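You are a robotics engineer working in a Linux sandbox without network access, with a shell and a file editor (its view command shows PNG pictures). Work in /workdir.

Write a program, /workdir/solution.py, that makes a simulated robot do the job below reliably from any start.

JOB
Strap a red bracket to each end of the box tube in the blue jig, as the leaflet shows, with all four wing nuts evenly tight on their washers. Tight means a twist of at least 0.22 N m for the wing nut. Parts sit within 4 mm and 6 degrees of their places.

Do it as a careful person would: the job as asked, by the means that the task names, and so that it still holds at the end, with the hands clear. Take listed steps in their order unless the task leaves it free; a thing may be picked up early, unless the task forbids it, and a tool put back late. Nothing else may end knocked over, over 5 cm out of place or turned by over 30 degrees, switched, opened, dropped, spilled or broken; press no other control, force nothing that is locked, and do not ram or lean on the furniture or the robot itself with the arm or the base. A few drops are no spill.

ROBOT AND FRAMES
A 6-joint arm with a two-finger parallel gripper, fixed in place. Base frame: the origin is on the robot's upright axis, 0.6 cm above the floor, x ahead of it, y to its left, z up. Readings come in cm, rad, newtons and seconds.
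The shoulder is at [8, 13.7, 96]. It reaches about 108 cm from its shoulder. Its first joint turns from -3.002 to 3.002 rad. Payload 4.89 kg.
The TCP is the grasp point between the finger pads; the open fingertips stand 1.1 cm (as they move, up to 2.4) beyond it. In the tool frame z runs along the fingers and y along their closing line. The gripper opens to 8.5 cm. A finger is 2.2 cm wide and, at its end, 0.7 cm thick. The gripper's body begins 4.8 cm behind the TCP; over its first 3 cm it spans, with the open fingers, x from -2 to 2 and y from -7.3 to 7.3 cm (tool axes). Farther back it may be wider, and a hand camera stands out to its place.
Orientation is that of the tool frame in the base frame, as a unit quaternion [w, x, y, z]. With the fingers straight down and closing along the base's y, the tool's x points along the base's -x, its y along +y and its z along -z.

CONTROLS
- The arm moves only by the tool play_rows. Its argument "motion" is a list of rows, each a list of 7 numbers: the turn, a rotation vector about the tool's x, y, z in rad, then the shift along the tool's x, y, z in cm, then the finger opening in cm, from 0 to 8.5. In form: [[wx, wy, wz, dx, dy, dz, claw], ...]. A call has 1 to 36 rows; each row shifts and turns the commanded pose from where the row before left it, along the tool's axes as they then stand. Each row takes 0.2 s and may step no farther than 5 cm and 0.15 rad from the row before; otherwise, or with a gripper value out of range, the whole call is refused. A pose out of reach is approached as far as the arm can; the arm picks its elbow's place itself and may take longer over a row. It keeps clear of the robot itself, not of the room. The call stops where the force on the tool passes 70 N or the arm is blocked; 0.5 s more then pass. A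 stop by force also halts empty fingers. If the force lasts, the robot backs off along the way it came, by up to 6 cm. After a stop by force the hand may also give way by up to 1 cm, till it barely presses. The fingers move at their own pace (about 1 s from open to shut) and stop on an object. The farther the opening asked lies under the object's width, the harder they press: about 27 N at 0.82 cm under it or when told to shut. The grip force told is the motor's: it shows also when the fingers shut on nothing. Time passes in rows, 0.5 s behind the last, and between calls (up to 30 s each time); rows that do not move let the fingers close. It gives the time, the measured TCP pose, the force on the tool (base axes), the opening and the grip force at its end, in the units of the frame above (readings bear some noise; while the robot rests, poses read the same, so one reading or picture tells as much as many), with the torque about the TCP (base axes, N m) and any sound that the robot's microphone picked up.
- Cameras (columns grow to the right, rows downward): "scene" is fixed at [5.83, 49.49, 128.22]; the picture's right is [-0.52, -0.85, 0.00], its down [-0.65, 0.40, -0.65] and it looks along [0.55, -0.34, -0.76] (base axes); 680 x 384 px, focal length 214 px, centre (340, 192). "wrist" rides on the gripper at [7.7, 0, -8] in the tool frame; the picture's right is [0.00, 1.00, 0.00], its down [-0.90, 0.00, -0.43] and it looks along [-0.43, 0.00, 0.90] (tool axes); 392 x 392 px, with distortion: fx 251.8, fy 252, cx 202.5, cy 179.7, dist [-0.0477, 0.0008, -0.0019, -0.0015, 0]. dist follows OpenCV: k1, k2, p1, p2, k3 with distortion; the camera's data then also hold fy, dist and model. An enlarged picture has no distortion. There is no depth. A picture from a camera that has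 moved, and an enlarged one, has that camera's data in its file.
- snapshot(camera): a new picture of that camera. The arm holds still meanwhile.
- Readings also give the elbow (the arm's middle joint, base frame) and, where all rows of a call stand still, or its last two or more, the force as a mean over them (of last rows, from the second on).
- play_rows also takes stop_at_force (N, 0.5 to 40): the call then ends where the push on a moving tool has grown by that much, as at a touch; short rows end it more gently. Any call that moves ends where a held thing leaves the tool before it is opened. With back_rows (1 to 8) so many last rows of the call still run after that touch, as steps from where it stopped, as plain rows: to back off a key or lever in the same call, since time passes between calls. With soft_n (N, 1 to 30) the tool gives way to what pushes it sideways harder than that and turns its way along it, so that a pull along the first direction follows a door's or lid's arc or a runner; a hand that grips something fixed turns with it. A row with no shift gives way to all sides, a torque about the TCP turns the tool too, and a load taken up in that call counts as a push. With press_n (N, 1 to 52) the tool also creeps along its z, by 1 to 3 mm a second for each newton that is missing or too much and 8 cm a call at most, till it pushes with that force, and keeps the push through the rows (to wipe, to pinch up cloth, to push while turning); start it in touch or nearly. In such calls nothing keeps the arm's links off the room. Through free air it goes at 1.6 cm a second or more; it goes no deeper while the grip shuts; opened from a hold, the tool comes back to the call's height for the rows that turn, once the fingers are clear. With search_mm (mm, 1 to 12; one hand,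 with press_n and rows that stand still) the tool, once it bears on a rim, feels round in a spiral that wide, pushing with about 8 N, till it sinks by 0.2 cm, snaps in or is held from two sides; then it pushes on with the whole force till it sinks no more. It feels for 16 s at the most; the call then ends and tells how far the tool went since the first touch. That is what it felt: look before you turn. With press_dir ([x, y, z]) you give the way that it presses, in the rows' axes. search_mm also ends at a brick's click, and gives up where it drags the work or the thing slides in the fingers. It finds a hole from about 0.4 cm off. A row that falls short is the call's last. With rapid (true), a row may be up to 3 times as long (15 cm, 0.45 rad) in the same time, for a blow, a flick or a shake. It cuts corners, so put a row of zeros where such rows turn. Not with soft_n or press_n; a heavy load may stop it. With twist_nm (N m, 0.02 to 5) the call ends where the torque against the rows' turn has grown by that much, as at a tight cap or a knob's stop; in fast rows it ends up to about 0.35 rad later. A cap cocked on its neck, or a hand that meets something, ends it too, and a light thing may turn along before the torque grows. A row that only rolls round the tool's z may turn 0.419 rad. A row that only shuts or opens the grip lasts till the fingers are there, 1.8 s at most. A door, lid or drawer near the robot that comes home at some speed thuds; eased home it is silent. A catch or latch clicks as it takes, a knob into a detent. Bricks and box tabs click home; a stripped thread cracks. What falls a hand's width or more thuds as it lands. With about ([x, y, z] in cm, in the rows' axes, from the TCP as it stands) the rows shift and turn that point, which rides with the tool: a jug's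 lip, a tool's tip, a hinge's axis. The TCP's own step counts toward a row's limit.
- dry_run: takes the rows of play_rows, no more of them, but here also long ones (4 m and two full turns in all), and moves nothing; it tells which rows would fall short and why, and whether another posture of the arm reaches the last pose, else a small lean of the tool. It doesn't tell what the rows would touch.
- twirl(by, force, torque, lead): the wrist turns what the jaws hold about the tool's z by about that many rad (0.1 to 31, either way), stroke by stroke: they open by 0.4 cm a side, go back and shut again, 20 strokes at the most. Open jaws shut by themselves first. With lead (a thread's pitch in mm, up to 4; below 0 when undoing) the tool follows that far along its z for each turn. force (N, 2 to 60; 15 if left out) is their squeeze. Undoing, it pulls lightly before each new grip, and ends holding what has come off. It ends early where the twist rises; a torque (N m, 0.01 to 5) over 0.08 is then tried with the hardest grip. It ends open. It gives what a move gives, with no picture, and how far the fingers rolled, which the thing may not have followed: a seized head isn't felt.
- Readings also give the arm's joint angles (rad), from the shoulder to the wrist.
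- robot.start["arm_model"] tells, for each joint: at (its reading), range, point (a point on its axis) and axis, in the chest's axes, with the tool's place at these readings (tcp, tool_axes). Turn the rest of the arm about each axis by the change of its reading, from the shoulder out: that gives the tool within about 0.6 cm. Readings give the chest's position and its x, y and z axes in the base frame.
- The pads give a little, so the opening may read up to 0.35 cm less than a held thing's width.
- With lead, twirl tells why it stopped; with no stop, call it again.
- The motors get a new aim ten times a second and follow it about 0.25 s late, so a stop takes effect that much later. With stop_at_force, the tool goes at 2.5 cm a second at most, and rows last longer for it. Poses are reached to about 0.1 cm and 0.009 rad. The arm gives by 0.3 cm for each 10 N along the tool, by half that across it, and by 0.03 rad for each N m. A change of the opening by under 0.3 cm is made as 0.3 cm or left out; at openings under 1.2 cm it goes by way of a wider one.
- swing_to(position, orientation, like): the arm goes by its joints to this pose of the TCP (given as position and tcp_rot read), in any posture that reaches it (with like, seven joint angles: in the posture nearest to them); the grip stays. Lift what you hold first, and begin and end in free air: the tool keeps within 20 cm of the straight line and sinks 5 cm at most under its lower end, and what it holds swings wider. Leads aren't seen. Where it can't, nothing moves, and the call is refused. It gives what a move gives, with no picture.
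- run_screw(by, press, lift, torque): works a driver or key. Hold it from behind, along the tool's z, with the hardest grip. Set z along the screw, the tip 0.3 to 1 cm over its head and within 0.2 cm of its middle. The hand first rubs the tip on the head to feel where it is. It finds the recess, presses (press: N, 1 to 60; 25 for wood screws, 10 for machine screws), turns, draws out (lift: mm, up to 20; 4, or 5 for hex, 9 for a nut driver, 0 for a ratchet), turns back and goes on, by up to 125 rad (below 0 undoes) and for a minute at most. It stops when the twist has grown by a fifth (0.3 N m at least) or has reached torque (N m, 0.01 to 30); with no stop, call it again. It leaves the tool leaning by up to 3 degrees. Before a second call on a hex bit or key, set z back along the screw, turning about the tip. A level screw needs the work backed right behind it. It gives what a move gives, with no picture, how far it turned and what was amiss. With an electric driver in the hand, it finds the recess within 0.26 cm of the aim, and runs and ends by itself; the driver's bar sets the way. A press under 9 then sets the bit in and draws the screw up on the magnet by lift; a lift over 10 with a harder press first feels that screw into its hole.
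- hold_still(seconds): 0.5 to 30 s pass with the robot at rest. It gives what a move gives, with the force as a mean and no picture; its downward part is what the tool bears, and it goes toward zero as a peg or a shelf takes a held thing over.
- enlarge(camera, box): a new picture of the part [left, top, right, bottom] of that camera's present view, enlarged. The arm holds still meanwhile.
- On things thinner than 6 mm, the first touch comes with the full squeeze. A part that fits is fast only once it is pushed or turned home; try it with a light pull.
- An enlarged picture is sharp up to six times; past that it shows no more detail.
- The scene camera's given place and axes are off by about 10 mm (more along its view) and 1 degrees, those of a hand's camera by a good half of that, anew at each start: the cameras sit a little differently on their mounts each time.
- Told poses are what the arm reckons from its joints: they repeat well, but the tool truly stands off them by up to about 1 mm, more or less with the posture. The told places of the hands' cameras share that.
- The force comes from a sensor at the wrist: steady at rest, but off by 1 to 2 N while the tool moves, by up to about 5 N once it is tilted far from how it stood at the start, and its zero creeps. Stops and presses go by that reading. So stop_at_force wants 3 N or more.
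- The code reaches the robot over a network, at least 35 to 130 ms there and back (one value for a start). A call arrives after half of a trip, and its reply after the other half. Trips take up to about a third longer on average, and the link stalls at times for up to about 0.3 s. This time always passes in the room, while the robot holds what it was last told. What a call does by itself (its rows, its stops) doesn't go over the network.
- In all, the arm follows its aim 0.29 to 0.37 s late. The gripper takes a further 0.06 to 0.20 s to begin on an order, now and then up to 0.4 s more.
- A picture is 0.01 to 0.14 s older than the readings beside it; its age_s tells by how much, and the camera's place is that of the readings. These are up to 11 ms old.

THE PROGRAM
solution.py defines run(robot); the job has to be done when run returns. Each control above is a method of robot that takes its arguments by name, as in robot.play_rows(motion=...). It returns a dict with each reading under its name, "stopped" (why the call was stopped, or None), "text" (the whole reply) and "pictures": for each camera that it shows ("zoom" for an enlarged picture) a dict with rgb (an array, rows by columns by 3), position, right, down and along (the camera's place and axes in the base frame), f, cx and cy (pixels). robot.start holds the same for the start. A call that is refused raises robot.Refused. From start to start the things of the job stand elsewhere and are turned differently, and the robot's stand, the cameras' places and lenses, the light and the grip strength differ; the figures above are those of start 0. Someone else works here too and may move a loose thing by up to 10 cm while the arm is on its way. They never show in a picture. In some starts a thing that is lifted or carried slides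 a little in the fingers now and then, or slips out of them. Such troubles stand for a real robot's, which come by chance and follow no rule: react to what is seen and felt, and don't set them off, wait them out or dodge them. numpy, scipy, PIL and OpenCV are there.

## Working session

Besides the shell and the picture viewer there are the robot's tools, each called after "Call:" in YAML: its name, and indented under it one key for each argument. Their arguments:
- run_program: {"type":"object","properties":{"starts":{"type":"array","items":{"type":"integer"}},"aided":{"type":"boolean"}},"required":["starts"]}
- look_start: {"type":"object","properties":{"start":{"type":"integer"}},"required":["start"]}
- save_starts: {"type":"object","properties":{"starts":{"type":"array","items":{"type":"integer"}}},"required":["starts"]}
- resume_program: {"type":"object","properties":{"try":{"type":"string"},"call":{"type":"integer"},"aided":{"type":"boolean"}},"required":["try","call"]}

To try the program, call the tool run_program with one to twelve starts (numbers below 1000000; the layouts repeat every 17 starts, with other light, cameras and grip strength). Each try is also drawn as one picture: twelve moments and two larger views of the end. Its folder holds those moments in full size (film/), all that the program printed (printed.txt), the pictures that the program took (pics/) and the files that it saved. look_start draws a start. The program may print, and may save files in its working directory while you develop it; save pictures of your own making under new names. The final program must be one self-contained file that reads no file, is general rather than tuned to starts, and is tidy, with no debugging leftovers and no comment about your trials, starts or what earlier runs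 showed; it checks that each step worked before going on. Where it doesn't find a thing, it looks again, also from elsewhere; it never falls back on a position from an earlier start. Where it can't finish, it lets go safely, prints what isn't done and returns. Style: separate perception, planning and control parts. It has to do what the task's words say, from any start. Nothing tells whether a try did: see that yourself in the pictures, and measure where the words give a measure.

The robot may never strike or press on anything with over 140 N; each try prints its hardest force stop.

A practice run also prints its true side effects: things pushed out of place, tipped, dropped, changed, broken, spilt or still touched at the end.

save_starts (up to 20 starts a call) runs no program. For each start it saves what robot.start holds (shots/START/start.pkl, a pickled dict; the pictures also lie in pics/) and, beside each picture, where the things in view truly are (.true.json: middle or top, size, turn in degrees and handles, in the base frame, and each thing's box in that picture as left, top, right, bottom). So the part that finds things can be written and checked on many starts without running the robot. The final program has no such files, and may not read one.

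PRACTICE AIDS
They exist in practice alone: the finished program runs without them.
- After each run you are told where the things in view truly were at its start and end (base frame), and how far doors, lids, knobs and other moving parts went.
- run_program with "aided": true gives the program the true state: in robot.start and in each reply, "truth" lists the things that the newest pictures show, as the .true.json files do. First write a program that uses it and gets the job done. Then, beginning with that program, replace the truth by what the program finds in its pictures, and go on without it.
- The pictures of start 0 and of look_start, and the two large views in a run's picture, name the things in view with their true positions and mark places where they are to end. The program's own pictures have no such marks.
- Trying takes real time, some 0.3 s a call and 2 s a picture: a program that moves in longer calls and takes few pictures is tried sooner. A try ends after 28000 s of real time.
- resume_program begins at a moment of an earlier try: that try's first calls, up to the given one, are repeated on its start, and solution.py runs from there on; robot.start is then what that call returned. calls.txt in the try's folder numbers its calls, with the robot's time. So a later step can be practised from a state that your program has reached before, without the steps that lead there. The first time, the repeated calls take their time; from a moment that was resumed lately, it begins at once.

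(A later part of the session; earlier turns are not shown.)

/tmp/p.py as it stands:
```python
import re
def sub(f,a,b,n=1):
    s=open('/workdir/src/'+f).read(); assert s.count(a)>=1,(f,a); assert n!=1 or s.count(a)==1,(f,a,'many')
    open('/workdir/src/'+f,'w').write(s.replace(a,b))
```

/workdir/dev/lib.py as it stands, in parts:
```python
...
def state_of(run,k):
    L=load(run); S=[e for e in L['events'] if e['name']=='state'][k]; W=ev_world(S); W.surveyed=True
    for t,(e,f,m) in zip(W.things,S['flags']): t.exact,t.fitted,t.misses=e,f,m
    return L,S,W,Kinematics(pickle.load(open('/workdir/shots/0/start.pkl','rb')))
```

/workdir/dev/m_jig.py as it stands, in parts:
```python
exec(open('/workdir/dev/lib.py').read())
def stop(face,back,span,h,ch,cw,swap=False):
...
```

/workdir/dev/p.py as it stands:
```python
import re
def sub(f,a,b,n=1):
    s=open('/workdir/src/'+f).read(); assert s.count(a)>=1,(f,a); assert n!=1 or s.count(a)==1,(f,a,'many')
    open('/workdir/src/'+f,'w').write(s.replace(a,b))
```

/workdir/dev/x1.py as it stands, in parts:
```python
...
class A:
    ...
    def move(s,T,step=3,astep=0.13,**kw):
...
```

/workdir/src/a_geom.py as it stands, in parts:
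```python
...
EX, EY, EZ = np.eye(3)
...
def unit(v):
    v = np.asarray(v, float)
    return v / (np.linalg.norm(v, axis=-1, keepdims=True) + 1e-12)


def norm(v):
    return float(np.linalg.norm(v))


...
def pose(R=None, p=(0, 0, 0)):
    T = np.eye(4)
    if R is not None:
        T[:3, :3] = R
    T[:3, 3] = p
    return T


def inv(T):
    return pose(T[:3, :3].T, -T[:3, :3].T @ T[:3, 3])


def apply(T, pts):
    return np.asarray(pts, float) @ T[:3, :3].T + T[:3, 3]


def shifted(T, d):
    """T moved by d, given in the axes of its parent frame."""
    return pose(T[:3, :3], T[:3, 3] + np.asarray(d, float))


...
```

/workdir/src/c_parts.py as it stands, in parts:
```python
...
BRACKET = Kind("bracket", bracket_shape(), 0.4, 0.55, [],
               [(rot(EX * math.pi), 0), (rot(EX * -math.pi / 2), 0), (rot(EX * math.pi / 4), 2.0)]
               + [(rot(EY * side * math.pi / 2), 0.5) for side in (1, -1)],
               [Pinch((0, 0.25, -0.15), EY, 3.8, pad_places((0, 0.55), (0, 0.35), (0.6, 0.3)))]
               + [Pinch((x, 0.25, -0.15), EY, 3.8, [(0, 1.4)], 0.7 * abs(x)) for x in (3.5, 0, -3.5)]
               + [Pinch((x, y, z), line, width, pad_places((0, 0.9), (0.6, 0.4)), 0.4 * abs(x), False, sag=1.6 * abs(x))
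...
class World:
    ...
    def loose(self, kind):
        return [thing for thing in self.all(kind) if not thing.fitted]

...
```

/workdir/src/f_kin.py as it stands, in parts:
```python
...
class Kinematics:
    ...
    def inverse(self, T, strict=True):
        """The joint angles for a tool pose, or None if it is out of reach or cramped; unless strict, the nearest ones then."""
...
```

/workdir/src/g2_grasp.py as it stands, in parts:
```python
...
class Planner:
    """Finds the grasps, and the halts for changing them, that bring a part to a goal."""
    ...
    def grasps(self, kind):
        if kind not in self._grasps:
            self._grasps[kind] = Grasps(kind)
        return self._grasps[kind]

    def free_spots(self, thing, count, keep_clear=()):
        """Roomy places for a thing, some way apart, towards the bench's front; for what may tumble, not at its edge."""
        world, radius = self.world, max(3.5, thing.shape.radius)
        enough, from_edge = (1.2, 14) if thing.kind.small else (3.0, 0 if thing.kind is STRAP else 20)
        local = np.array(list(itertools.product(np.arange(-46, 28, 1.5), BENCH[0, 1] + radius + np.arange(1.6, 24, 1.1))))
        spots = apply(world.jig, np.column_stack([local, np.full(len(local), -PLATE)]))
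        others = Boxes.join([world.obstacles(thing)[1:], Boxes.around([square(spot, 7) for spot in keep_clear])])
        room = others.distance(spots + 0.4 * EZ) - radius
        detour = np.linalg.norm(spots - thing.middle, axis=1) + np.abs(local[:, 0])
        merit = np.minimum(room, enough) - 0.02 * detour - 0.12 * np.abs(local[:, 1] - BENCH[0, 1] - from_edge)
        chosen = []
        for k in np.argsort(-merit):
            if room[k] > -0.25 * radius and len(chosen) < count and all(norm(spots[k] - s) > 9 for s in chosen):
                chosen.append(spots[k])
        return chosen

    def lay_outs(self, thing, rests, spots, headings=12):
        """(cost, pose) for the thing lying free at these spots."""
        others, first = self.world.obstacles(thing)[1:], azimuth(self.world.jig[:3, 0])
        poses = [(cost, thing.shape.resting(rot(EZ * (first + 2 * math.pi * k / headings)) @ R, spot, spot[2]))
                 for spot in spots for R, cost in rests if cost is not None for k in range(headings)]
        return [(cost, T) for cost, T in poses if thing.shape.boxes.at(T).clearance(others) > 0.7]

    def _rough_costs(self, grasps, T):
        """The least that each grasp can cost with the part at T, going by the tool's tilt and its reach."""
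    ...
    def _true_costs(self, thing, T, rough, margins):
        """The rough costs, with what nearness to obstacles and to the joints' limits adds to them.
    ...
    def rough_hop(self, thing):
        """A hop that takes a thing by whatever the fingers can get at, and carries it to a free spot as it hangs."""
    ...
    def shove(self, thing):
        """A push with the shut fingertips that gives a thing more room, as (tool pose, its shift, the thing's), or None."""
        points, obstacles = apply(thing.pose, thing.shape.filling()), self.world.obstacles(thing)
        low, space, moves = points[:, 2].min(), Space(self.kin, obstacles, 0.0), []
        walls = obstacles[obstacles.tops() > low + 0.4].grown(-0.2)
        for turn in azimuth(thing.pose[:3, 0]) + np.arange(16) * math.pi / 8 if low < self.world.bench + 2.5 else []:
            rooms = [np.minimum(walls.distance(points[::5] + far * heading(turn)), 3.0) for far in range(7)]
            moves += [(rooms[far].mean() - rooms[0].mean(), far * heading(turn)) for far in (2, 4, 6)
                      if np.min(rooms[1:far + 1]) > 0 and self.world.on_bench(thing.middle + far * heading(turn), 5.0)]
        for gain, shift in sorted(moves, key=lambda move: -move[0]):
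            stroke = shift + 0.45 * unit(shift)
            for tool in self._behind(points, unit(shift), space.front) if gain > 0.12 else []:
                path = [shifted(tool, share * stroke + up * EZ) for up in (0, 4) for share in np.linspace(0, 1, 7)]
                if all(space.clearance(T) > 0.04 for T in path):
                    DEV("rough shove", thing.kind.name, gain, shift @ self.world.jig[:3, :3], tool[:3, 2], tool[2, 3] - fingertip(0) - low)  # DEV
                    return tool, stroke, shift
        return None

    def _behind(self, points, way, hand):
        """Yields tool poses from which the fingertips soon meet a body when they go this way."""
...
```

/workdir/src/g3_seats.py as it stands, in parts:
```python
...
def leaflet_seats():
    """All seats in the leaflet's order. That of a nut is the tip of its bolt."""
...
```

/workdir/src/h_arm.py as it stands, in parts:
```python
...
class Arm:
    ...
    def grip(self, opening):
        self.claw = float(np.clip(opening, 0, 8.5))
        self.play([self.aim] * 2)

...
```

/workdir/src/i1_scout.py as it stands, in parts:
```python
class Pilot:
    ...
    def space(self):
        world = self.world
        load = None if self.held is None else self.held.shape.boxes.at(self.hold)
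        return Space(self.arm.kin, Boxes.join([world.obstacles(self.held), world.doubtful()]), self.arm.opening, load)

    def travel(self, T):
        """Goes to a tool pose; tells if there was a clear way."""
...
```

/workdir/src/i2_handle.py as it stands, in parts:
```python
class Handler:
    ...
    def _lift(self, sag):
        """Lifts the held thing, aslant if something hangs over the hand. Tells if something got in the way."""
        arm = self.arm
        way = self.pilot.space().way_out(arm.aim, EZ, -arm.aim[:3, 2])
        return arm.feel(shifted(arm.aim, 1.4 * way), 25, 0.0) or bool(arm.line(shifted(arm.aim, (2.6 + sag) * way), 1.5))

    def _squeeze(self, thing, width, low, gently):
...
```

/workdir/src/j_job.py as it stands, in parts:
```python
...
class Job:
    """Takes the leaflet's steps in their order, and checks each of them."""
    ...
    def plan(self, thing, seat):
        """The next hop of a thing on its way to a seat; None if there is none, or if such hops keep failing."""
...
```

```bash
cd /workdir && cat src/c_parts.py
```

```text
# ======================================================================
# The things of the job
# ======================================================================

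PLATE = 0.8             # thickness of the jig's plate; the jig's frame lies on its top, y away from the robot
POCKET_X = 9.3          # the straps' places along the jig
BOLT_X = 4.1            # the bolts' places along a strap, and the holes' along a bracket
BAR = 0.25              # thickness of a strap's bar
BOLT_TOP = 7.35
THREAD_TOP = 7.25       # where a nut rests on the bolt's chamfer
TUBE_HEIGHT = 6.0
SHEET = 0.3             # thickness of a bracket
BRACKET_TOP = BAR + TUBE_HEIGHT + SHEET
WASHER_HEIGHT = 0.2
WASHER_FLATS = 2.205    # a washer's rim has eight flats, which can be felt but not seen; its width across them
HUB = 1.69              # width of a wing nut's hub
LEAD = 0.125 / (2 * math.pi)    # how far a nut goes along its bolt for each radian
SLAB = 1.2              # thickness of the boards that hold the washers and the brackets
PEGS = [(x, y) for x in (-3, 3) for y in (2.5, 7.5)]
PEG_SHOULDER = 2.2
BATTENS = (-3.55, 3.95)
BATTEN_TOP = 5.4


def jig_shape():
    def stop(face, back, span, height, order):
        profile = ((face, 0), (back, 0), (back, height), ((face + back) / 2, height), (face, height - 0.4))
        return np.array([[a, b, z] for b in span for a, z in profile])[:, order]

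    across, along = [0, 1, 2], [1, 0, 2]
    return Shape([block((-13.48, 13.48), (-6.79, 6.79), (-PLATE, 0)),
                  *mirrored(stop(POCKET_X + 0.77, POCKET_X + 1.37, (3.2, 5.2), 1.135, across), "xy"),
                  *mirrored(stop(POCKET_X - 0.77, POCKET_X - 1.37, (3.2, 5.2), 1.135, across), "xy"),
                  *mirrored(stop(4.87, 5.47, (POCKET_X - 0.77, POCKET_X + 0.77), 1.135, along), "xy"),
                  *mirrored(stop(2.06, 2.66, (3.8, 6.2), 2.435, along), "xy"),
                  *mirrored(stop(11.06, 11.66, (-1.5, 1.5), 1.635, across), "x"),
                  *mirrored(lathe([(0.63, 0), (0.63, 0.45), (0.55, 0.54)], (4.5, 5.2), 6, math.pi / 2), "xy")], 0.5)


def strap_shape():
    """Its frame is under the middle of the bar, with z along the bolts."""
    bolt = lathe([(0.385, 0.75), (0.385, BOLT_TOP - 0.07), (0.31, BOLT_TOP)], (BOLT_X, 0), 20)
    head = lathe([(0.7, BAR), (0.7, 0.75)], (BOLT_X, 0), 6)
    return Shape([block((-4.7, 4.7), (-0.6, 0.6), (0, BAR)), *mirrored(head, "x"), *mirrored(bolt, "x")], 0.22)


def tube_shape():
    corner = [(11, 1.7 + 0.3 * math.cos(a), TUBE_HEIGHT / 2 - 0.3 + 0.3 * math.sin(a)) for a in np.radians([0, 30, 60, 90])]
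    return Shape([np.concatenate(mirrored(np.array(corner), "xyz"))], 0.4)


def bracket_shape():
    """Its frame is on top, midway between the bolt holes; the hanging flange is at +y."""
    holes = [(middle, normal, 0.475) for s in (1, -1) for middle, normal in (
        ((s * BOLT_X, 0, 0), EZ), ((s * BOLT_X, 0, -SHEET), -EZ),
        ((s * 6.13, 2.15, -2.15), EY), ((s * 6.13, 2.15 - SHEET, -2.15), -EY))]
    return Shape([block((-7.8, 7.8), (-1.65, 2.15), (-SHEET, 0)),
                  block((-7.8, 7.8), (2.15 - SHEET, 2.15), (-3.8, -SHEET))], 0.22, holes)


def washer_shape():
    half = WASHER_HEIGHT / 2
    return Shape([lathe([(r, s * z) for r, z in ((1.2, half - 0.04), (1.16, half)) for s in (1, -1)], sides=40)], 0.15,
                 [((0, 0, s * (half - 0.02)), s * EZ, 0.435) for s in (1, -1)])


def nut_shape():
    """Its frame is under the hub, with the wings along x."""
    outline = [(0.75, 0.2), (1.3, 0.39), (1.9, 1.21), (1.85, 1.8), (1.62, 2.03), (1.14, 1.97), (0.72, 0.97)]
    wing = np.array([[x, y, z] for x, z in outline for y in (-0.16, 0.16)])
    return Shape([lathe([(HUB / 2, 0), (HUB / 2, 0.98)]), *mirrored(wing, "x")], 0.13,
                 [((0, 0, 0), -EZ, 0.5), ((0, 0, 0.98), EZ, 0.5)])


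def peg_board_shape():
    slab = block((-6, 6), (-10.5, 10.5), (0, SLAB))
    pegs = [lathe([(r, SLAB), (r, top)], at) for at in PEGS for r, top in ((0.7, PEG_SHOULDER), (0.3, 2.6))]
    return Shape([slab], 0.4, boxes=Boxes.around([slab, *pegs]))


def batten_board_shape():
    slab = block((-6.5, 6.5), (-8.5, 8.5), (0, SLAB))
    battens = [block((x - 1.2, x + 1.2), (-7, 7), (SLAB, BATTEN_TOP)) for x in BATTENS]
    return Shape([slab], 0.4, boxes=Boxes.around([slab, *battens]))


def leaflet_shape():
    """A leaning sheet on a stand; its frame is on the bench, under the middle of its lower edge."""
    lean, sheet = pose(rot(EX * rad(-15)), 0.55 * EZ), block((-21, 21), (0, 0.2), (0, 30))
    return Shape([apply(lean, sheet)], 0.6, boxes=Boxes.join([
        Boxes.around([sheet]).grown(0.5).at(lean), Boxes.around([block((-21.5, 21.5), (3, 12.5), (0, 12))])]))


JIG = jig_shape()
ASSEMBLY = Boxes.around(mirrored(block((POCKET_X - 1.65, POCKET_X + 2.15), (-7.8, 7.8), (0, BRACKET_TOP)), "x"))

# What is fixed together with the jig, in its frame: the bench, its two walls, the rack of bars and the next workplace.
BENCH = np.array([[-58.0, -20.0], [34.0, 34.0]])
FIXTURES = Boxes.around([
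    block((-58, 150), (-20, 34), (-6, -PLATE)),
    block((-70, -57.5), (-90, 34), (-PLATE, 150)), block((-58, 150), (33.5, 45), (-PLATE, 150)),
    block((34, 43), (-12.6, 17.9), (-PLATE, 0.7)),
    block((37, 40), (-11.5, 5), (0, 3.8)), block((37.5, 39.5), (-11, 4.5), (0, 19.4)),
    block((36, 41), (6, 17.5), (0, 3.8)), block((36.4, 40.6), (6.5, 17), (0, 17.7)),
    block((45, 150), (-12, 34), (0, 7)), block((54, 150), (18, 34), (0, 30))])


@dataclass
class Pinch:
    """A place for the fingers on a part."""
    middle: tuple
    line: np.ndarray                # the closing line
    width: float
    places: list                    # where on the pads the middle may be
    cost: float = 0.0
    firm: bool = True               # whether it is exact enough for fitting the part
    second: np.ndarray = None       # from the middle to another contact that the pads must cover
    approach: np.ndarray = None     # the only way that the fingers may point
    sag: float = 0.0                # how far the part may swing down in a weak grip


class Kind:
    """A sort of thing: its shape, the turns that leave it looking the same, and how it lies and is pinched.

    cell is the grain (cm) of a search for it, and sure the score of a fit that can be trusted.
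    rests are (rotation, cost of using it as a halt on the way, or None).
    perch is the height above the bench at which it is kept on its board, if any.
    tint is its colour against the bench's, as mean and spread of brightness, redness and yellowness.
    lookalikes are the changes of its pose that are easily overlooked.
    """

    def __init__(self, name, shape, cell, sure, twins=(), rests=((np.eye(3), 0),), pinches=(),
                 perch=None, tint=None, lookalikes=()):
        self.name, self.shape, self.cell, self.sure = name, shape, cell, sure
        self.rests, self.pinches, self.perch, self.tint, self.lookalikes = rests, pinches, perch, tint, lookalikes
        self.twins = [pose(rot(turn)) for turn in ((0, 0, 0), *twins)]
        self.round, self.small = len(twins) > 8, shape.radius < 3

    def lying(self, rests=None):
        """Its rests, or the given ones, at all headings that look different, as finely as a search needs them."""
        rests = [R for R, _ in self.rests] if rests is None else rests
        count, rotations = int(math.pi * self.shape.radius / self.cell), []
        for k, R in enumerate(rests):
            alike = [sum(R[2] @ twin[:3, :3] @ other[2] > 0.999 for twin in self.twins) for other in rests[:k + 1]]
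            if not any(alike[:-1]):
                turns = np.linspace(0, 2 * math.pi / alike[-1], max(1, count // alike[-1]), endpoint=False)
                rotations += [rot(EZ * turn) @ R for turn in turns]
        return rotations

    def tumbled(self):
        """Rotations with any side up, for a thing that leans on something."""
        ups = [heading(2.4 * k) * math.sqrt(1 - z * z) + z * EZ for k, z in enumerate(np.linspace(-0.99, 0.99, 110))]
        turns = np.array(self.twins)[:, :3, :3]
        return self.lying([frame_zx(up, EX).T for up in ups if np.argmax(turns @ up @ (0.3, 0.5, 0.8)) == 0])

    def level(self, R):
        """The rest that is nearest to a rotation, at the same heading."""
        rests = [rest for rest, _ in self.rests] + [np.eye(3)]
        up = max((R @ (rest[2] @ twin[:3, :3]) for rest in rests for twin in self.twins), key=lambda v: v[2])
        return rot(unit(np.cross(up, EZ)) * angle_between(up, EZ)) @ R

    def tipped_up(self, T, shares):
        """Poses on the way from T to upright on the same spot, so low that what sags is still borne by the floor."""
        up, floor = T[:3, 2], apply(T, self.shape.corners)[:, 2].min()
        poses = [turned(T, unit(np.cross(up, EZ)) * angle_between(up, EZ) * share) for share in shares]
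        return [shifted(P, EZ * (floor + 0.12 - apply(P, self.shape.corners)[:, 2].min())) for P in poses]

    def toppled(self, R):
        """A rotation like R in which to let go of such a thing; what is round is not left standing on its rim."""
        return rot(math.copysign(0.5 * self.round, R[2, 2]) * np.cross(R[:, 2], EZ)) @ R

    def miss(self, A, B):
        """Distance and angle between two poses of such a thing."""
        shift = norm(apply(A, self.shape.middle) - apply(B, self.shape.middle))
        if self.round:
            return shift, abs(wrap(angle_between(A[:3, 2], B[:3, 2]), math.pi))
        return shift, min(gap(A @ twin, B)[1] for twin in self.twins)


def pad_places(*places):
    """Places on a pad as (sideways, depth behind the fingertip), with their mirror images."""
    return sorted({(side * x, depth) for x, depth in places for side in (1, -1)})


def skew_pinches(skew, width, stagger, cost):
    """Pinches across the tips of a nut's wings but askew, for when one tip is on the floor."""
    return [Pinch(1.35 * EZ - apart / 2, heading(turn), width, ON_WING, cost, False, apart)
            for turn in (skew, -skew) for apart in np.outer((stagger, -stagger), heading(turn + math.pi / 2))]


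def low_pinches(middle, line, width, down, height, leans, cost):
    """Pinches just above the floor. They use the corners of the pads, since level fingertips run over so low a rim."""
    return [Pinch(middle, line, width, pad_places((0.9, (height + 0.035 - 0.2 * math.sin(lean)) / math.cos(lean))), cost,
                  approach=rot(side * lean * line) @ down) for lean in leans for side in (1, -1)]


def bracket_lookalikes():
    """The changes of a bracket's pose that leave its outline, or one of its two flanges, where it was."""
    flanges = [pose(None, (0, 0.25, -SHEET / 2)), pose(rot(EX * math.pi / 2), (0, 2.15 - SHEET / 2, -1.9))]
    changes = [a @ pose(rot(math.pi * axis)) @ inv(b) for a in flanges for b in flanges for axis in (0 * EX, EX, EY, EZ)]
    changes += [turned(np.eye(4), math.pi * axis, (0, 0.25, -1.9)) for axis in (EX, unit(EY - EZ))]
    return [T for k, T in enumerate(changes) if k and all(max(gap(T, other)) > 0.1 for other in changes[:k])]


HALF_TURN = EZ * math.pi
WOOD = ((0.0, 0.28, 0.17), (1.5, 0.13, 0.17))
ON_BOLT = pad_places((0, 0.4), (0, 1.0), (0.6, 0.3), (0.75, 0.3))
ON_WING = pad_places((0, 0.25), (0, 0.5), (0, 1.0), (0.6, 0.14), (0.85, 0.14), (0.7, 0.3), (0.6, 0.6))
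DIAMETERS = [heading(k * math.pi / 12) for k in range(12)]

STRAP = Kind("strap", strap_shape(), 0.3, 0.38, [HALF_TURN],
             [(rot(EX * rad(92)), 0), (rot(EX * rad(-92)), 0), (np.eye(3), 1.5)],
             [Pinch((s * BOLT_X, 0, z), EX, 0.78, ON_BOLT, 0.1 * abs(z - 4)) for s in (1, -1) for z in (2.8, 4.4, 6.0)]
             + [Pinch((s * BOLT_X, 0, 6.0), EY, 0.78, [(0, 1.0)], 0.3) for s in (1, -1)]
             + [Pinch((s * BOLT_X, 0, z), EX, 0.78, ON_BOLT, 0.2 * z, False, sag=7.0) for s in (1, -1) for z in (2.6, 5.0)]
             + [Pinch((0, 0, BAR / 2), EZ, BAR, pad_places((0, 0.45), (0.6, 0.3)), firm=False)],
             tint=((-0.55, 0.1, -0.04), (0.35, 0.1, 0.15)))
TUBE = Kind("tube", tube_shape(), 0.5, 0.52, np.eye(3) * math.pi,
            [(rot(EX * k * math.pi / 2), 0) for k in range(4)],
            [Pinch((0, 0, z), EY, 4.0, [(0, 1.5)], 0.1 * (z == 0)) for z in (-1.2, 0, 1.2)]
            + [Pinch((0, y, 0), EZ, 6.0, [(0, 1.2)], 0.3, False) for y in (-0.6, 0.6)],
            tint=((-0.8, 0.11, -0.13), (0.4, 0.1, 0.12)))
BRACKET = Kind("bracket", bracket_shape(), 0.4, 0.55, [],
               [(rot(EX * math.pi), 0), (rot(EX * -math.pi / 2), 0), (rot(EX * math.pi / 4), 2.0)]
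               + [(rot(EY * side * math.pi / 2), 0.5) for side in (1, -1)],
               [Pinch((0, 0.25, -0.15), EY, 3.8, pad_places((0, 0.55), (0, 0.35), (0.6, 0.3)))]
               + [Pinch((x, 0.25, -0.15), EY, 3.8, [(0, 1.4)], 0.7 * abs(x)) for x in (3.5, 0, -3.5)]
               + [Pinch((x, y, z), line, width, pad_places((0, 0.9), (0.6, 0.4)), 0.4 * abs(x), False, sag=1.6 * abs(x))
                  for y, z, line, width in ((2, -3, EY, SHEET), (-0.85, -0.15, EZ, SHEET), (2, -1.9, EZ, 3.8))
                  for x in (0, 3.5, -3.5, 7, -7)]
               + low_pinches((0, 0.25, -1.9), unit(EY - EZ), 5.37, -unit(EY + EZ), 0.21, (0.14, 0.45, 0.75), 1.5),
               perch=BATTEN_TOP + SHEET - 3.8, tint=((-0.3, 0.7, 0.05), (1.0, 0.2, 0.4)),
               lookalikes=bracket_lookalikes())
WASHER = Kind("washer", washer_shape(), 0.15, 0.6,
              [rotvec(rot(EZ * k * math.pi / 6) @ rot(EX * flip)) for k in range(12) for flip in (0, math.pi)][1:],
              [(np.eye(3), 0), (rot(EX * math.pi / 2), None)],
              [Pinch((0, 0, 0), line, 2.4, pad_places((0, 0.3), (0, 0.45), (0.8, 0.25))) for line in DIAMETERS[::2]]
              + [pinch for line in DIAMETERS for down in (EZ, -EZ)
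                 for pinch in low_pinches((0, 0, 0), line, 2.4, down, WASHER_HEIGHT / 2, (0.14, 0.35, 0.55), 0.0)],
              perch=PEG_SHOULDER)
NUT = Kind("wing nut", nut_shape(), 0.2, 0.5, [HALF_TURN],
           [(np.eye(3), 0), (rot(EX * rad(123)), 0), (rot(EX * rad(-123)), 0), (rot(EX * math.pi), None)]
           + [(rot(EY * roll) @ rot(EX * side * math.pi / 2), 0.3 if roll else None)
              for roll in (0.36, 0, -0.36) for side in (1, -1)],
           [Pinch((0, 0, 0.55), EY, HUB, [(0, 0.25)], approach=-EZ),
            Pinch((0, 0, 0.5), EY, HUB, pad_places((0, 0.3), (0.5, 0.3)), 0.3, False),
            Pinch((0, 0, 1.35), EX, 3.8, ON_WING, firm=False),
            Pinch((0, 0, 1.0), EZ, 2.0, pad_places((0, 0.7), (0, 0.4)), 1.0, False)]
           + skew_pinches(0.26, 3.76, 0.76, 0.2) + skew_pinches(0.36, 3.7, 1.23, 2.4),
           lookalikes=[pose(rot(EZ * k * math.pi / 6)) for k in range(1, 6)])
PEG_BOARD = Kind("peg board", peg_board_shape(), 0.5, 0.5, [HALF_TURN], tint=WOOD)
BATTEN_BOARD = Kind("batten board", batten_board_shape(), 0.5, 0.5, [HALF_TURN], tint=WOOD)
LEAFLET = Kind("leaflet", leaflet_shape(), 0.8, 0.45)

PARTS, BOARDS = (STRAP, TUBE, BRACKET, WASHER, NUT), (BATTEN_BOARD, PEG_BOARD)
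STOCK = {BRACKET: 2, TUBE: 1, PEG_BOARD: 1, BATTEN_BOARD: 1, STRAP: 2, WASHER: 4, NUT: 4}


class Thing:
    def __init__(self, kind, T):
        self.kind, self.shape, self.pose = kind, kind.shape, T
        self.exact = False      # whether it has been looked at closely, and left alone since
        self.fitted = False     # whether it has its place in the assembly
        self.misses = []        # the tool poses of grasps that came to nothing
        self.halts = []         # the poses in which it has been put down on its way
        self.makeshifts = 0     # how often no planned grasp could be had on it
        self.twist = 0.0        # for a nut: the torque with which it last resisted,
        self.proofs = 0         # and how many times in a row that was as it should be

    @property
    def middle(self):
        return apply(self.pose, self.shape.middle)

    @property
    def boxes(self):
        return self.shape.boxes.at(self.pose)


class World:
    """What is known of the workplace."""

    # Until the bench has been surveyed, parts may lie anywhere on it and the leaflet anywhere along its back.
    UNSURVEYED = Boxes.around([block((-58, 34), (-20, 34), (-PLATE, 6)), block((-40, 34), (17, 34), (0, 14)),
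                               block((-40, 34), (21, 34), (0, 31))])

    def __init__(self, jig):
        self.jig, self.things, self.surveyed = jig, [], False
        self.fallen = None      # a thing that has left the fingers and has not been looked for yet

    @property
    def bench(self):
        return self.jig[2, 3] - PLATE

    def all(self, kind):
        return [thing for thing in self.things if thing.kind is kind]

    def loose(self, kind):
        return [thing for thing in self.all(kind) if not thing.fitted]

    def near(self, boxes, reach, kinds=PARTS):
        return [thing for thing in self.things if thing.kind in kinds and boxes.clearance(thing.boxes, reach) < reach]

    def disturb(self, boxes, reach, kinds=PARTS):
        """Notes that the things near these boxes may have been moved."""
        for thing in self.near(boxes, reach, kinds):
            thing.exact = False

    def note_fall(self, thing, T):
        """Notes that a thing has fallen from this pose: it lies somewhere below, and may have struck others."""
        middle = apply(T, thing.shape.middle)
        self.fallen, thing.pose = thing, thing.shape.resting(T[:3, :3], middle, self.floor(middle, thing))
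        self.disturb(thing.boxes, *((6.0, PARTS) if thing.kind.small else (10.0, PARTS + BOARDS)))

    def doubtful(self):
        """The room that may hold things whose places are not known."""
        if not self.surveyed:
            return self.UNSURVEYED.at(self.jig)
        if self.fallen is None or self.fallen.kind.small:
            return Boxes.around([])
        return Boxes.around([block((-18, 18), (-18, 18), (0, 11.5)) + (*self.fallen.middle[:2], self.bench)])

    def obstacles(self, *but):
        """All solid things as boxes; the bench comes first."""
        return Boxes.join([FIXTURES.at(self.jig), JIG.boxes.at(self.jig)]
                          + [thing.boxes for thing in self.things if thing not in but])

    def drawn(self, *but):
        """The shapes whose edges are expected in pictures, with their poses."""
        return [(JIG, self.jig)] + [(thing.shape, thing.pose) for thing in self.things if thing not in but]

    def on_bench(self, points, border=0.0):
        local = apply(inv(self.jig), points)[..., :2]
        return ((local > BENCH[0] + border) & (local < BENCH[1] - border)).all(-1)

    def supports(self, point, *but):
        """Which of the obstacles are level, broad enough to bear a thing, and under a point."""
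        boxes = self.obstacles(*but)
        upright = np.abs(boxes.axes[:, 2]) > 0.995
        local = np.einsum("ni,nij->nj", point - boxes.middle, boxes.axes)
        return upright.any(1) & (upright | ((boxes.half > 1.8) & (np.abs(local) < boxes.half))).all(1) & (boxes.tops() < point[2])

    def floor(self, point, *but):
        """The height of the bench, plate, board or part under a point."""
        return float(self.obstacles(*but).tops()[self.supports(point, *but)].max(initial=self.bench))

    def has_room(self, kind, T, *but):
        """Whether such a thing could be there without going through another."""
        solid, inner = self.obstacles(*but).grown(-0.3), [piece.mean(0) for piece in kind.shape.pieces if not kind.small]
        twin = any(norm(thing.middle - apply(T, kind.shape.middle)) < 1 for thing in self.all(kind) if thing not in but)
        sunk = solid.distance(apply(T, [*inner, *kind.shape.points[::5]])) == 0
        return not twin and sunk.mean() < 0.15 and not sunk[:len(inner)].any()
```

```bash
cd /workdir && cat > dev/t_a.py <<'E'
exec(open('/workdir/dev/lib.py').read())
GG={}
for run,k in (('043_start9',18),):
    L,S,W,kin=state_of(run,k); P=Planner(kin,W); P._grasps=GG
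    job=Job.__new__(Job); job.world,job.planner=W,P
    seat=leaflet_seats()[[s is not None for s in S['seats']].index(False)]
    print('base in jig',apply(inv(W.jig),kin.base).round(1))
    for th in W.loose(BRACKET):
        T=inv(W.jig)@th.pose
        print(apply(inv(W.jig),th.middle).round(1),T[2,:3].round(2),len(th.misses),th.makeshifts)
        if T[2,2]>0: continue
        th.pose=shifted(th.pose,W.jig[:3,:3]@np.array([0.31,1.96,0]))
        th.misses=[]
        g=P.grasps(BRACKET)
        r=P._rough_costs(g,th.pose); print('rough',np.isfinite(r).sum())
        ik=[k for k in np.nonzero(np.isfinite(r))[0] if kin.inverse(th.pose@g.poses[k]) is not None]; print('ik',len(ik))
        c=P._true_costs(th,th.pose,r,P.AT_START); print('true',np.isfinite(c).sum(), np.sort(c)[:5])
        t=time.time(); h=job.plan(th,seat); print(h,time.time()-t)
        t=time.time(); h=P.rough_hop(th); print(h,time.time()-t)
E
python dev/t_a.py
```

```text
base in jig [  6.9 -76.9  22. ]
[-25.7 -13.9   1.9] [ 0.09 -0.01 -1.  ] 0 0
rough 294
ik 288
true 232 [0.015 0.015 0.015 0.015 0.015]
None 0.012135028839111328
None 15.094153881072998
[-41.6  -0.8  -0.6] [-0.    0.71  0.71] 0 0
```

```bash
cd /workdir && cat > dev/t_a.py <<'E'
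exec(open('/workdir/dev/lib.py').read())
GG={}
for run,k in (('043_start9',18),):
    L,S,W,kin=state_of(run,k); P=Planner(kin,W); P._grasps=GG
    job=Job.__new__(Job); job.world,job.planner=W,P
    seat=leaflet_seats()[[s is not None for s in S['seats']].index(False)]
    for th in W.things: print(th.kind.name,apply(inv(W.jig),th.middle).round(1),th.fitted)
    for th in W.loose(BRACKET):
        T=inv(W.jig)@th.pose
        if T[2,2]>0: continue
        th.pose=shifted(th.pose,W.jig[:3,:3]@np.array([0.31,1.96,0]))
        sp=P.free_spots(th,8); print([apply(inv(W.jig),s).round(1) for s in sp], th.shape.radius)
        print(len(P.lay_outs(th,th.kind.rests,sp)))
E
python dev/t_a.py; ls runs/043_start9/film
```

```text
leaflet [-5.4 23.7 14.2] False
bracket [-25.7 -13.9   1.9] False
tube [-0.1  0.   3.3] True
peg board [22.5  0.9 -0.2] False
batten board [-23.5   1.1  -0.2] False
strap [9.3 0.  3.7] True
strap [-9.4 -0.   3.7] True
washer [25.5  3.4  1.5] False
washer [19.5  3.5  1.5] False
washer [19.5  8.5  1.5] False
washer [25.5  8.5  1.5] False
wing nut [30.9 -4.2  0. ] False
wing nut [ 11.1 -13.7   0. ] False
wing nut [23.4 -1.4  1.2] False
wing nut [-14.4 -11.6   0.2] False
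bracket [-41.6  -0.8  -0.6] False
[] 8.249848483457136
0
00_0s.png
01_83s.png
02_127s.png
03_204s.png
04_345s.png
05_484s.png
06_746s.png
07_1004s.png
08_1247s.png
09_1539s.png
10_1823s.png
11_2165s.png
```

```bash
cd /workdir && python - <<'E'
exec(open('/workdir/dev/p.py').read())
sub('g2_grasp.py','''        chosen = []
        for k in np.argsort(-merit):
            if room[k] > -0.25 * radius and len''','''        chosen, least = [], min(-0.25 * radius, room.max() - 1.5)
        for k in np.argsort(-merit):
            if room[k] > least and len''')
sub('g2_grasp.py','''        for gain, shift in sorted(moves, key=lambda move: -move[0]):
            stroke = shift + 0.45 * unit(shift)
            for tool in self._behind(points, unit(shift), space.front) if gain > 0.12 else []:''','''        for gain, shift in sorted(moves, key=lambda move: -move[0]):
            stroke = shift + 0.45 * unit(shift)
            in_vain = any(norm(start - thing.middle) < 0.7 and way @ unit(shift) > 0.9 for start, way in thing.shoves)
            for tool in self._behind(points, unit(shift), space.front) if gain > 0.12 and not in_vain else []:''')
sub('c_parts.py','''        self.makeshifts = 0 ''','''        self.shoves = []        # where it was, and which way it was to go, each time that it was pushed
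        self.makeshifts = 0 ''')
sub('i2_handle.py','''        arm = self.arm
        arm.grip(0)
        if not self.pilot.travel(shifted(tool, 4 * EZ)):''','''        arm = self.arm
        thing.shoves.append((thing.middle, unit(shift)))
        arm.grip(0)
        if not self.pilot.travel(shifted(tool, 4 * EZ)):''')
E
cat > dev/t_a.py <<'E'
exec(open('/workdir/dev/lib.py').read())
GG={}
for run,k in (('043_start9',18),('043_start9',13),('043_start9',15)):
    L,S,W,kin=state_of(run,k); P=Planner(kin,W); P._grasps=GG
    job=Job.__new__(Job); job.world,job.planner=W,P
    seat=leaflet_seats()[[s is not None for s in S['seats']].index(False)]
    for th in W.loose(BRACKET):
        T=inv(W.jig)@th.pose
        if T[2,2]>0: continue
        if k==18: th.pose=shifted(th.pose,W.jig[:3,:3]@np.array([0.31,1.96,0]))
        th.misses=[]
        sp=P.free_spots(th,8); print([apply(inv(W.jig),s).round(1) for s in sp], th.shape.radius)
        t=time.time(); h=job.plan(th,seat); print(h and (apply(inv(W.jig),h.target[:3,3]).round(1),h.width),time.time()-t)
E
python dev/t_a.py
```

```text
[array([-35.5, -10.2,  -0.8]), array([-35.5,  11.8,  -0.8]), array([-46. ,  11.8,  -0.8]), array([-1. , 11.8, -0.8]), array([-11.5,  11.8,  -0.8]), array([ 9.5, 11.8, -0.8])] 8.249848483457136
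plan bracket 10 checked; [(45, 50, 0.3, 1.9), (30, 60, 3.8, 2.7)]
(array([-34.3,  -8.6,   7. ]), 0.3) 1.1498794555664062
[array([-35.5, -10.2,  -0.8]), array([-35.5,  11.8,  -0.8]), array([-46. ,  11.8,  -0.8]), array([-1. , 11.8, -0.8]), array([-11.5,  11.8,  -0.8]), array([ 9.5, 11.8, -0.8])] 8.249848483457136
None 0.14149713516235352
[array([-35.5, -10.2,  -0.8]), array([-35.5,  11.8,  -0.8]), array([-46. ,  11.8,  -0.8]), array([-1. , 11.8, -0.8]), array([-11.5,  11.8,  -0.8]), array([ 9.5, 11.8, -0.8])] 8.249848483457136
plan bracket 7 checked; [(50, 40, 0.3, 2.1), (50, 40, 3.8, 2.4)]
(array([-36.7, -11.7,   7. ]), 0.3) 0.48277950286865234
```

```bash
cd /workdir && python dev/brief.py 043_start7 | cut -c1-420; python dev/brief.py 043_start12 | cut -c1-420
```

```text
0@-1 0s: bracket.76 bracket.84 tube.85 peg board.86!0.71 batten board.72!2.11 strap.55/92 strap.54/92 washer.83 washer.85 washer.84 washer.85 nut.65/90 nut.72/90 nut.67/90 nut.67/90
1@63 230s:
2@63 230s: Lstrap [(2,2,0.25,0.3),(42,50,0.78,1.8)] l.52 g0.25
3@64 267s: Lstrap strap.56/92 [(42,50,0.78,1.8)] l.52 g0.76 h.64 h.67 H-0.00 strap.66/0
4@73 328s: Rstrap [(2,2,0.25,0.3),(42,50,0.78,1.8)] l.57 g0.25
5@74 364s: Rstrap strap.55/92 [(42,50,0.78,1.8)] l.57 g0.76 h.63 SETBACK no clear way for the strap
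6@79 417s: Rstrap strap.68/0 [(0,0,0.78,0.2)] g0.76 h.66 h.56 H0.01 strap.70/0
7@87 471s: tube [(0,0,4.0,0.2)] l.86 g4.01 h.23!1.49 SETBACK the tube does not sit in the fingers as it should
8@89 500s: tube tube.85 tube.82 [(0,0,4.0,0.2)] l.84 g4.01 h.84 h.80 H-0.06 tube.71
9@101 563s: Lbracket strap.66/0 [(0,0,3.8,0.9)] l.89 g3.80 h.86 h.85 H-0.01 h.77 bracket.74
10@111 612s: Rbracket strap.69/0 [(0,0,3.8,1.2)] l.91 g3.80 h.85 h.86 H-0.05 h.81 bracket.80
11@121 664s:
12@121 664s: bracket.78 bracket.81
13@127 684s: real 893.181 cpu 141.770

0@-1 0s: bracket.83 bracket.79 tube.76 peg board.83 batten board.80!2.11 strap.49/92 strap.49/92 washer.82 washer.85 washer.84 washer.84 nut.68/123 nut.68/90 nut.69/90 nut.66/114
1@63 218s: [(43,54,3.8,3.1)] l.69 g3.77 nut.63/0
2@67 276s: [(1,1,2.0,2.1),(6,65,3.76,3.3)] l.69 g1.97 nut.64/90
3@71 320s: peg board.87 rough hop wing nut 3.062 [ 0.  0. -1.] l.67 stopped in row 2: the held thing left the tool; the commanded pose is now the g1.45 nut.62/90
4@78 371s:
5@78 371s: Lstrap [(2,2,0.78,0.9),(72,20,0.78,2.5)] l.51 g0.75 stopped in row 6: the held thing left the tool; the commanded pose is now the SETBACK a move was cut short (stopped in row 6: the held thing left th strap.17!12.99/91 strap.53/97 batten board.76!2.11
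6@91 481s: Lstrap [(8,2,0.78,0.9),(72,20,0.78,2.5)] l.58 g0.75
7@92 516s: Lstrap strap.50/92 [(62,30,0.78,2.4)] l.52 g0.75 h.73 h.69 H-0.01 strap.60/0
8@101 574s: Rstrap [(2,2,0.78,0.9),(72,20,0.78,2.5)] l.54 g0.75 stopped in row 5: the held thing left the tool; the commanded pose is now the SETBACK a move was cut short (stopped in row 5: the held thing left th strap.20!7.74/72 strap.50/92
9@111 665s: strap.62/0 Rstrap [(2,2,0.78,0.9),(72,20,0.78,2.5)] l.49 g0.75
10@115 712s: Rstrap strap.49/92 [(62,30,0.78,2.4)] l.45 g0.75 h.69 h.72 H0.10 strap.69/0
11@124 771s: tube tube.80 batten board.78!2.11 [(0,0,4.0,0.2)] l.81 g4.00 h.84 h.81 H-0.01 tube.64!0.31
12@136 828s: Lbracket strap.61/0 bracket.79 [(0,0,3.8,0.7)] l.83 g3.80 h.88 CHECK injected drop of bracket [-10.  -1.  17.] SETBACK injected drop bracket.22!3.55 bracket.86 batten board.57!2.11 batten board.57!2.11 bracket.40!3.67 bracket.38!3.74 bracket.73
13@171 1092s: tube.72 Lbracket strap.64/0 [(46,50,0.3,2.0),(30,60,3.8,2.8)] l.81 g0.29 CHECK injected drop of bracket [-37.  -9.  10.] SETBACK injected drop bracket.17!9.23 bracket.70
14@187 1213s: Lbracket batten board.55!2.11 [(0,0,3.8,0.7)] l.91 g3.80 h.87 h.86 H-0.00 h.84 bracket.77
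15@197 1260s: Rbracket strap.62/0 [(40,50,0.3,1.8),(47,59,5.37,4.5)] l.72 g0.29
16@201 1301s: Rbracket bracket.62 [(47,59,5.37,4.5)] l.66 g5.37 h.13!0.29 SETBACK the bracket does not sit in the fingers as it should
17@206 1341s: Rbracket bracket.30!0.45 bracket.75 [(40,50,0.3,1.8),(47,59,5.37,4.5)] l.70 g0.29 stopped in row 4: the held thing left the tool; the commanded pose is now the SETBACK a move was cut short (stopped in row 4: the held thing left th bracket.71
18@219 1440s: Rbracket [(40,50,0.3,1.8),(47,59,5.37,4.5)] g0.29 CHECK injected drop of bracket [-38.   6.  15.] SETBACK injected drop bracket.19!7.96 bracket.77
19@228 1539s: Rbracket [(40,50,0.3,1.8),(64,50,5.37,4.8)] l.84 g0.29
20@229 1571s: Rbracket bracket.64 [(64,50,5.37,4.8)] l.63 stopped in row 2: the held thing left the tool; the commanded pose is now the g3.25 SETBACK the fingers did not get the bracket
21@233 1599s: Rbracket bracket.14!5.56 bracket.83 [(8,46,5.37,3.4)] l.77 g5.37 stopped in row 4: the held thing left the tool; the commanded pose is now the stopped in row 3: the held thing left the tool; the commanded pose is now the SETBACK the bracket is caught on something bracket.81
22@246 1711s: Rbracket [(8,46,5.37,3.4)] g5.37 stopped in row 5: the held thing left the tool; the commanded pose is now the stopped in row 3: the held thing left the tool; the commanded pose is now the SETBACK the bracket is caught on something bracket.83
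23@249 1746s: Rbracket [(43,59,5.37,4.6)] g5.37 h.77!0.34 heard: thud CHECK injected drop of bracket [-28.   5.  14.] SETBACK injected drop bracket.83 bracket.80
24@256 1823s: Rbracket [(8,46,5.37,3.4)] l.78 g5.37 stopped in row 4: the held thing left the tool; the commanded pose is now the stopped in row 3: the held thing left the tool; the commanded pose is now the SETBACK the bracket is caught on something bracket.82
25@260 1858s: Rbracket [(8,46,5.37,3.4)] g5.37 stopped in row 5: the held thing left the tool; the commanded pose is now the stopped in row 3: the held thing left the tool; the commanded pose is now the SETBACK the bracket is caught on something bracket.82
26@263 1894s: Rbracket [(26,50,5.37,4.1)] g5.37 stopped in row 5: the held thing left the tool; the commanded pose is now the stopped in row 3: the held thing left the tool; the commanded pose is now the SETBACK the bracket is caught on something out of reach, approached as far as the arm can: row 3 (row 3: joint 3 at its  out of reach, approached as far as the arm can: row 2 (row 2: joint 3 at its  bracket.82
27@266 1932s: Rbracket rough hop bracket 4.970 [-0.235  0.076 -0.969] stopped in row 2: the held thing left the tool; the commanded pose is now the g2.99 SETBACK the fingers did not get the bracket
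28@266 1958s: Rbracket bracket.83 [(43,59,5.37,4.6)] g5.37 h.76 h.69 H-0.06 h.65 bracket.78
29@275 2017s:
30@275 2017s: bracket.76 bracket.76
31@281 2034s: real 3015.039 cpu 983.137
```

```bash
cd /workdir && awk '/state 21 /,/state 24 /' runs/043_start12/log.txt | cut -c1-240; echo ----; awk '/state 5 /,/state 8 /' runs/043_start7/log.txt | cut -c1-240
```

```text
[233|704] state 21 t 1599.100 real 2641 cpu 862
[233|704] ===== right bracket 1599.100
[236|711] recognise bracket lying 0.141
[236|711] recognise bracket tumbled 0.141
[236|711] examine bracket 0.14 at [-38.04   1.91   2.02] tilt 141.7 moved [ 3.49  2.1  -4.98] [ 83.1 -38.9  -6.2] | truth-fit [-0.25  4.9  -2.62] tilt 135
[239|717] candidate bracket 1.726 [-38.1   6.8  -0.6]
[242|723] at rest 0.831 0.793 dz -0.018 turn 0.014
[242|723] examine bracket 0.83 at [-38.18   6.79  -0.59] tilt 45.0 moved [-0.04 -0.01  0.04] [0.8 1.6 0.1] | truth-fit [-0.11  0.02 -0.01] tilt 135
[242|723] plan bracket 2 checked; [(8, 46, 5.37, 3.4)]
[243|725] last look bracket 0.77 at [-38.16   6.79  -0.59] tilt 45.0 moved [0.01 0.01 0.  ] [-0.  0.  0.] | truth-fit [-0.13  0.02 -0.01] tilt 135
[243|729] touch floor True 0.039 height 0.423
[243|735] gripped 5.370 of 5.370 40.000 F [-0.9  1.7  3.4] off [ 0.008  0.03  -0.046]
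[243|736]    >> play_rows stopped in row 4: the held thing left the tool; the commanded pose is now the measured one
[243|737]    >> play_rows stopped in row 3: the held thing left the tool; the commanded pose is now the measured one
[243|737] SETBACK the bracket is caught on something
[246|747] at rest 0.805 0.750 dz 0.022 turn 0.019
[246|747] examine bracket 0.81 at [-38.18   6.83  -0.59] tilt 45.0 moved [ 0.04  0.03 -0.03] [-0.2 -0.2  0. ] | truth-fit [-0.11 -0.02 -0.01] tilt 135
[246|747] state 22 t 1710.700 real 2760 cpu 926
[246|747] ===== right bracket 1710.700
[246|747] plan bracket 2 checked; [(8, 46, 5.37, 3.4)]
[246|752] touch floor True -0.001 height 0.423
[246|758] gripped 5.370 of 5.370 40.100 F [-0.2  1.3  3.7] off [ 0.01  -0.006 -0.1  ]
[246|759]    >> play_rows stopped in row 5: the held thing left the tool; the commanded pose is now the measured one
[246|760]    >> play_rows stopped in row 3: the held thing left the tool; the commanded pose is now the measured one
[246|760] SETBACK the bracket is caught on something
[249|770] at rest 0.829 0.767 dz 0.013 turn 0.018
[249|770] examine bracket 0.83 at [-38.16   6.9   -0.59] tilt 45.0 moved [-0.05  0.04 -0.04] [-0.3 -0.1  0.5] | truth-fit [-0.13  0.05 -0.01] tilt 135
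[249|770] state 23 t 1745.900 real 2782 cpu 928
[249|770] ===== right bracket 1745.900
[249|770] plan bracket 2 checked; [(43, 59, 5.37, 4.6)]
[249|775] touch floor True 0.065 height 0.304
[249|781] gripped 5.370 of 5.370 40.100 F [-1.6  2.5  4.7] off [ 0.067 -0.014 -0.112]
[250|784] in hand bracket 0.77 at [-38.03   7.16   3.34] tilt 45.4 moved [-0.15  0.02  0.15] [ 0.3 -0.  -0.5] | truth-fit [ 0.27  0.04 -0.2 ] tilt 135
[250|784] weight -5.900 40.300
[250|785]    >> play_rows heard: thud
[250|786] CHECK injected drop of bracket [-28.   5.  14.]
[250|786] SETBACK injected drop
[253|795] recognise bracket lying 0.246
[253|795] recognise bracket tumbled 0.827
[253|795] at rest 0.827 0.788 dz 0.010 turn 0.013
[253|795] examine bracket 0.83 at [-35.44   7.01  -0.59] tilt 45.0 moved [-7.23  1.74 -1.76] [  7.  -10.4 -21.5] | truth-fit [-0.09  0.05 -0.01] tilt 135
[256|801] at rest 0.804 0.771 dz 0.033 turn 0.015
[256|801] examine bracket 0.80 at [-35.43   7.    -0.59] tilt 45.0 moved [ 0.01 -0.01 -0.  ] [0.  0.  0.1] | truth-fit [-0.1   0.05 -0.01] tilt 135
[256|801] state 24 t 1823.200 real 2866 cpu 970
----
[74|198] state 5 t 364.100 real 630 cpu 124
[74|198] ===== right strap 364.100
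[77|205] at rest 0.550 0.547 dz 0.040 turn 0.007
[77|205] examine strap 0.55 at [-18.93 -12.41  -0.29] tilt 92.0 moved [ 0.01  0.06 -0.  ] [ 0.1 -0.2 -0.3] | truth-fit [ 0.01  0.05 -0.  ] tilt 92
[77|205] plan strap 2 checked; [(42, 50, 0.78, 1.8)]
[78|207] last look strap 0.57 at [-18.9  -12.38  -0.29] tilt 92.0 moved [0.02 0.02 0.  ] [0.  0.  0.1] | truth-fit [-0.01  0.02 -0.  ] tilt 92
[78|211] touch floor True -0.020 height 0.062
[78|213] gripped 0.760 of 0.780 68.400 F [ 0.8 -1.2  0.5] off [ 0.     0.03  -0.078]
[79|217] in hand strap 0.63 at [-15.18 -12.4    6.9 ] tilt 0.7 moved [-0.05  0.03  0.01] [ 0.5 -0.8  0.3] | truth-fit [-0.01  0.01 -0.02] tilt 1
[79|217] weight -2.600 68.700
[79|217] SETBACK no clear way for the strap
[79|224] state 6 t 417.000 real 673 cpu 129
[79|224] ===== right strap 417.000
[82|231] at rest 0.679 0.678 dz 0.032 turn 0.002
[82|231] examine strap 0.68 at [-15.25 -12.24   2.87] tilt 0.0 moved [ 0.   -0.03 -0.03] [ 0.1  0.4 -0.1] | truth-fit [ 0.1  -0.01  0.03] tilt 0
[82|231] plan strap 2 checked; [(0, 0, 0.78, 0.2)]
[82|235] gripped 0.760 of 0.780 68.700 F [0.  0.  0.9] off [0.007 0.09  0.022]
[83|238] in hand strap 0.66 at [-15.26 -12.16   6.97] tilt 0.3 moved [-0.02  0.01  0.01] [-0.1 -0.3 -0. ] | truth-fit [-0.04 -0.01  0.06] tilt 0
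[83|238] weight -1.800 68.800
[84|240] in hand strap 0.56 at [9.4  0.12 6.21] tilt 0.6 moved [0.01 0.   0.01] [-0.2  0.5 -0.1] | truth-fit [0.05 0.06 0.01] tilt 0
[84|240] weight -1.400 69.000
[84|243] height 0.007 lateral [0.012 0.009] F [-0.1 -0.3  0.5] [ 0.   -0.01  0.  ] 0.760
[87|252] at rest 0.699 0.697 dz 0.006 turn 0.003
[87|252] examine strap 0.70 at [9.34 0.03 3.67] tilt 0.0 moved [-0.01  0.03 -0.01] [-0.1  0.  -0.1] | truth-fit [ 0.03 -0.04  0.03] tilt 0
[87|252] state 7 t 471.300 real 713 cpu 131
[87|252] ===== tube 471.300
[87|252] plan tube 2 checked; [(0, 0, 4.0, 0.2)]
[88|254] last look tube 0.86 at [-46.27   2.35   2.2 ] tilt 0.0 moved [ 0.03  0.06 -0.  ] [-0. -0.  0.] | truth-fit [-0.04 -0.06  0.01] tilt 0
[88|257] gripped 4.010 of 4.000 68.700 F [ 0.1  0.9 -0.3] off [ 0.025 -0.024 -0.053]
[89|260] in hand tube 0.23 at [-46.3    2.24   6.2 ] tilt 0.3 moved [-0.    0.    0.02] [0.2 0.4 4. ] | truth-fit [-0.01 -0.06  1.49] tilt 0
[89|260] weight -6.500 69.500
[89|260] SETBACK the tube does not sit in the fingers as it should
[89|267] state 8 t 500.100 real 734 cpu 131
```

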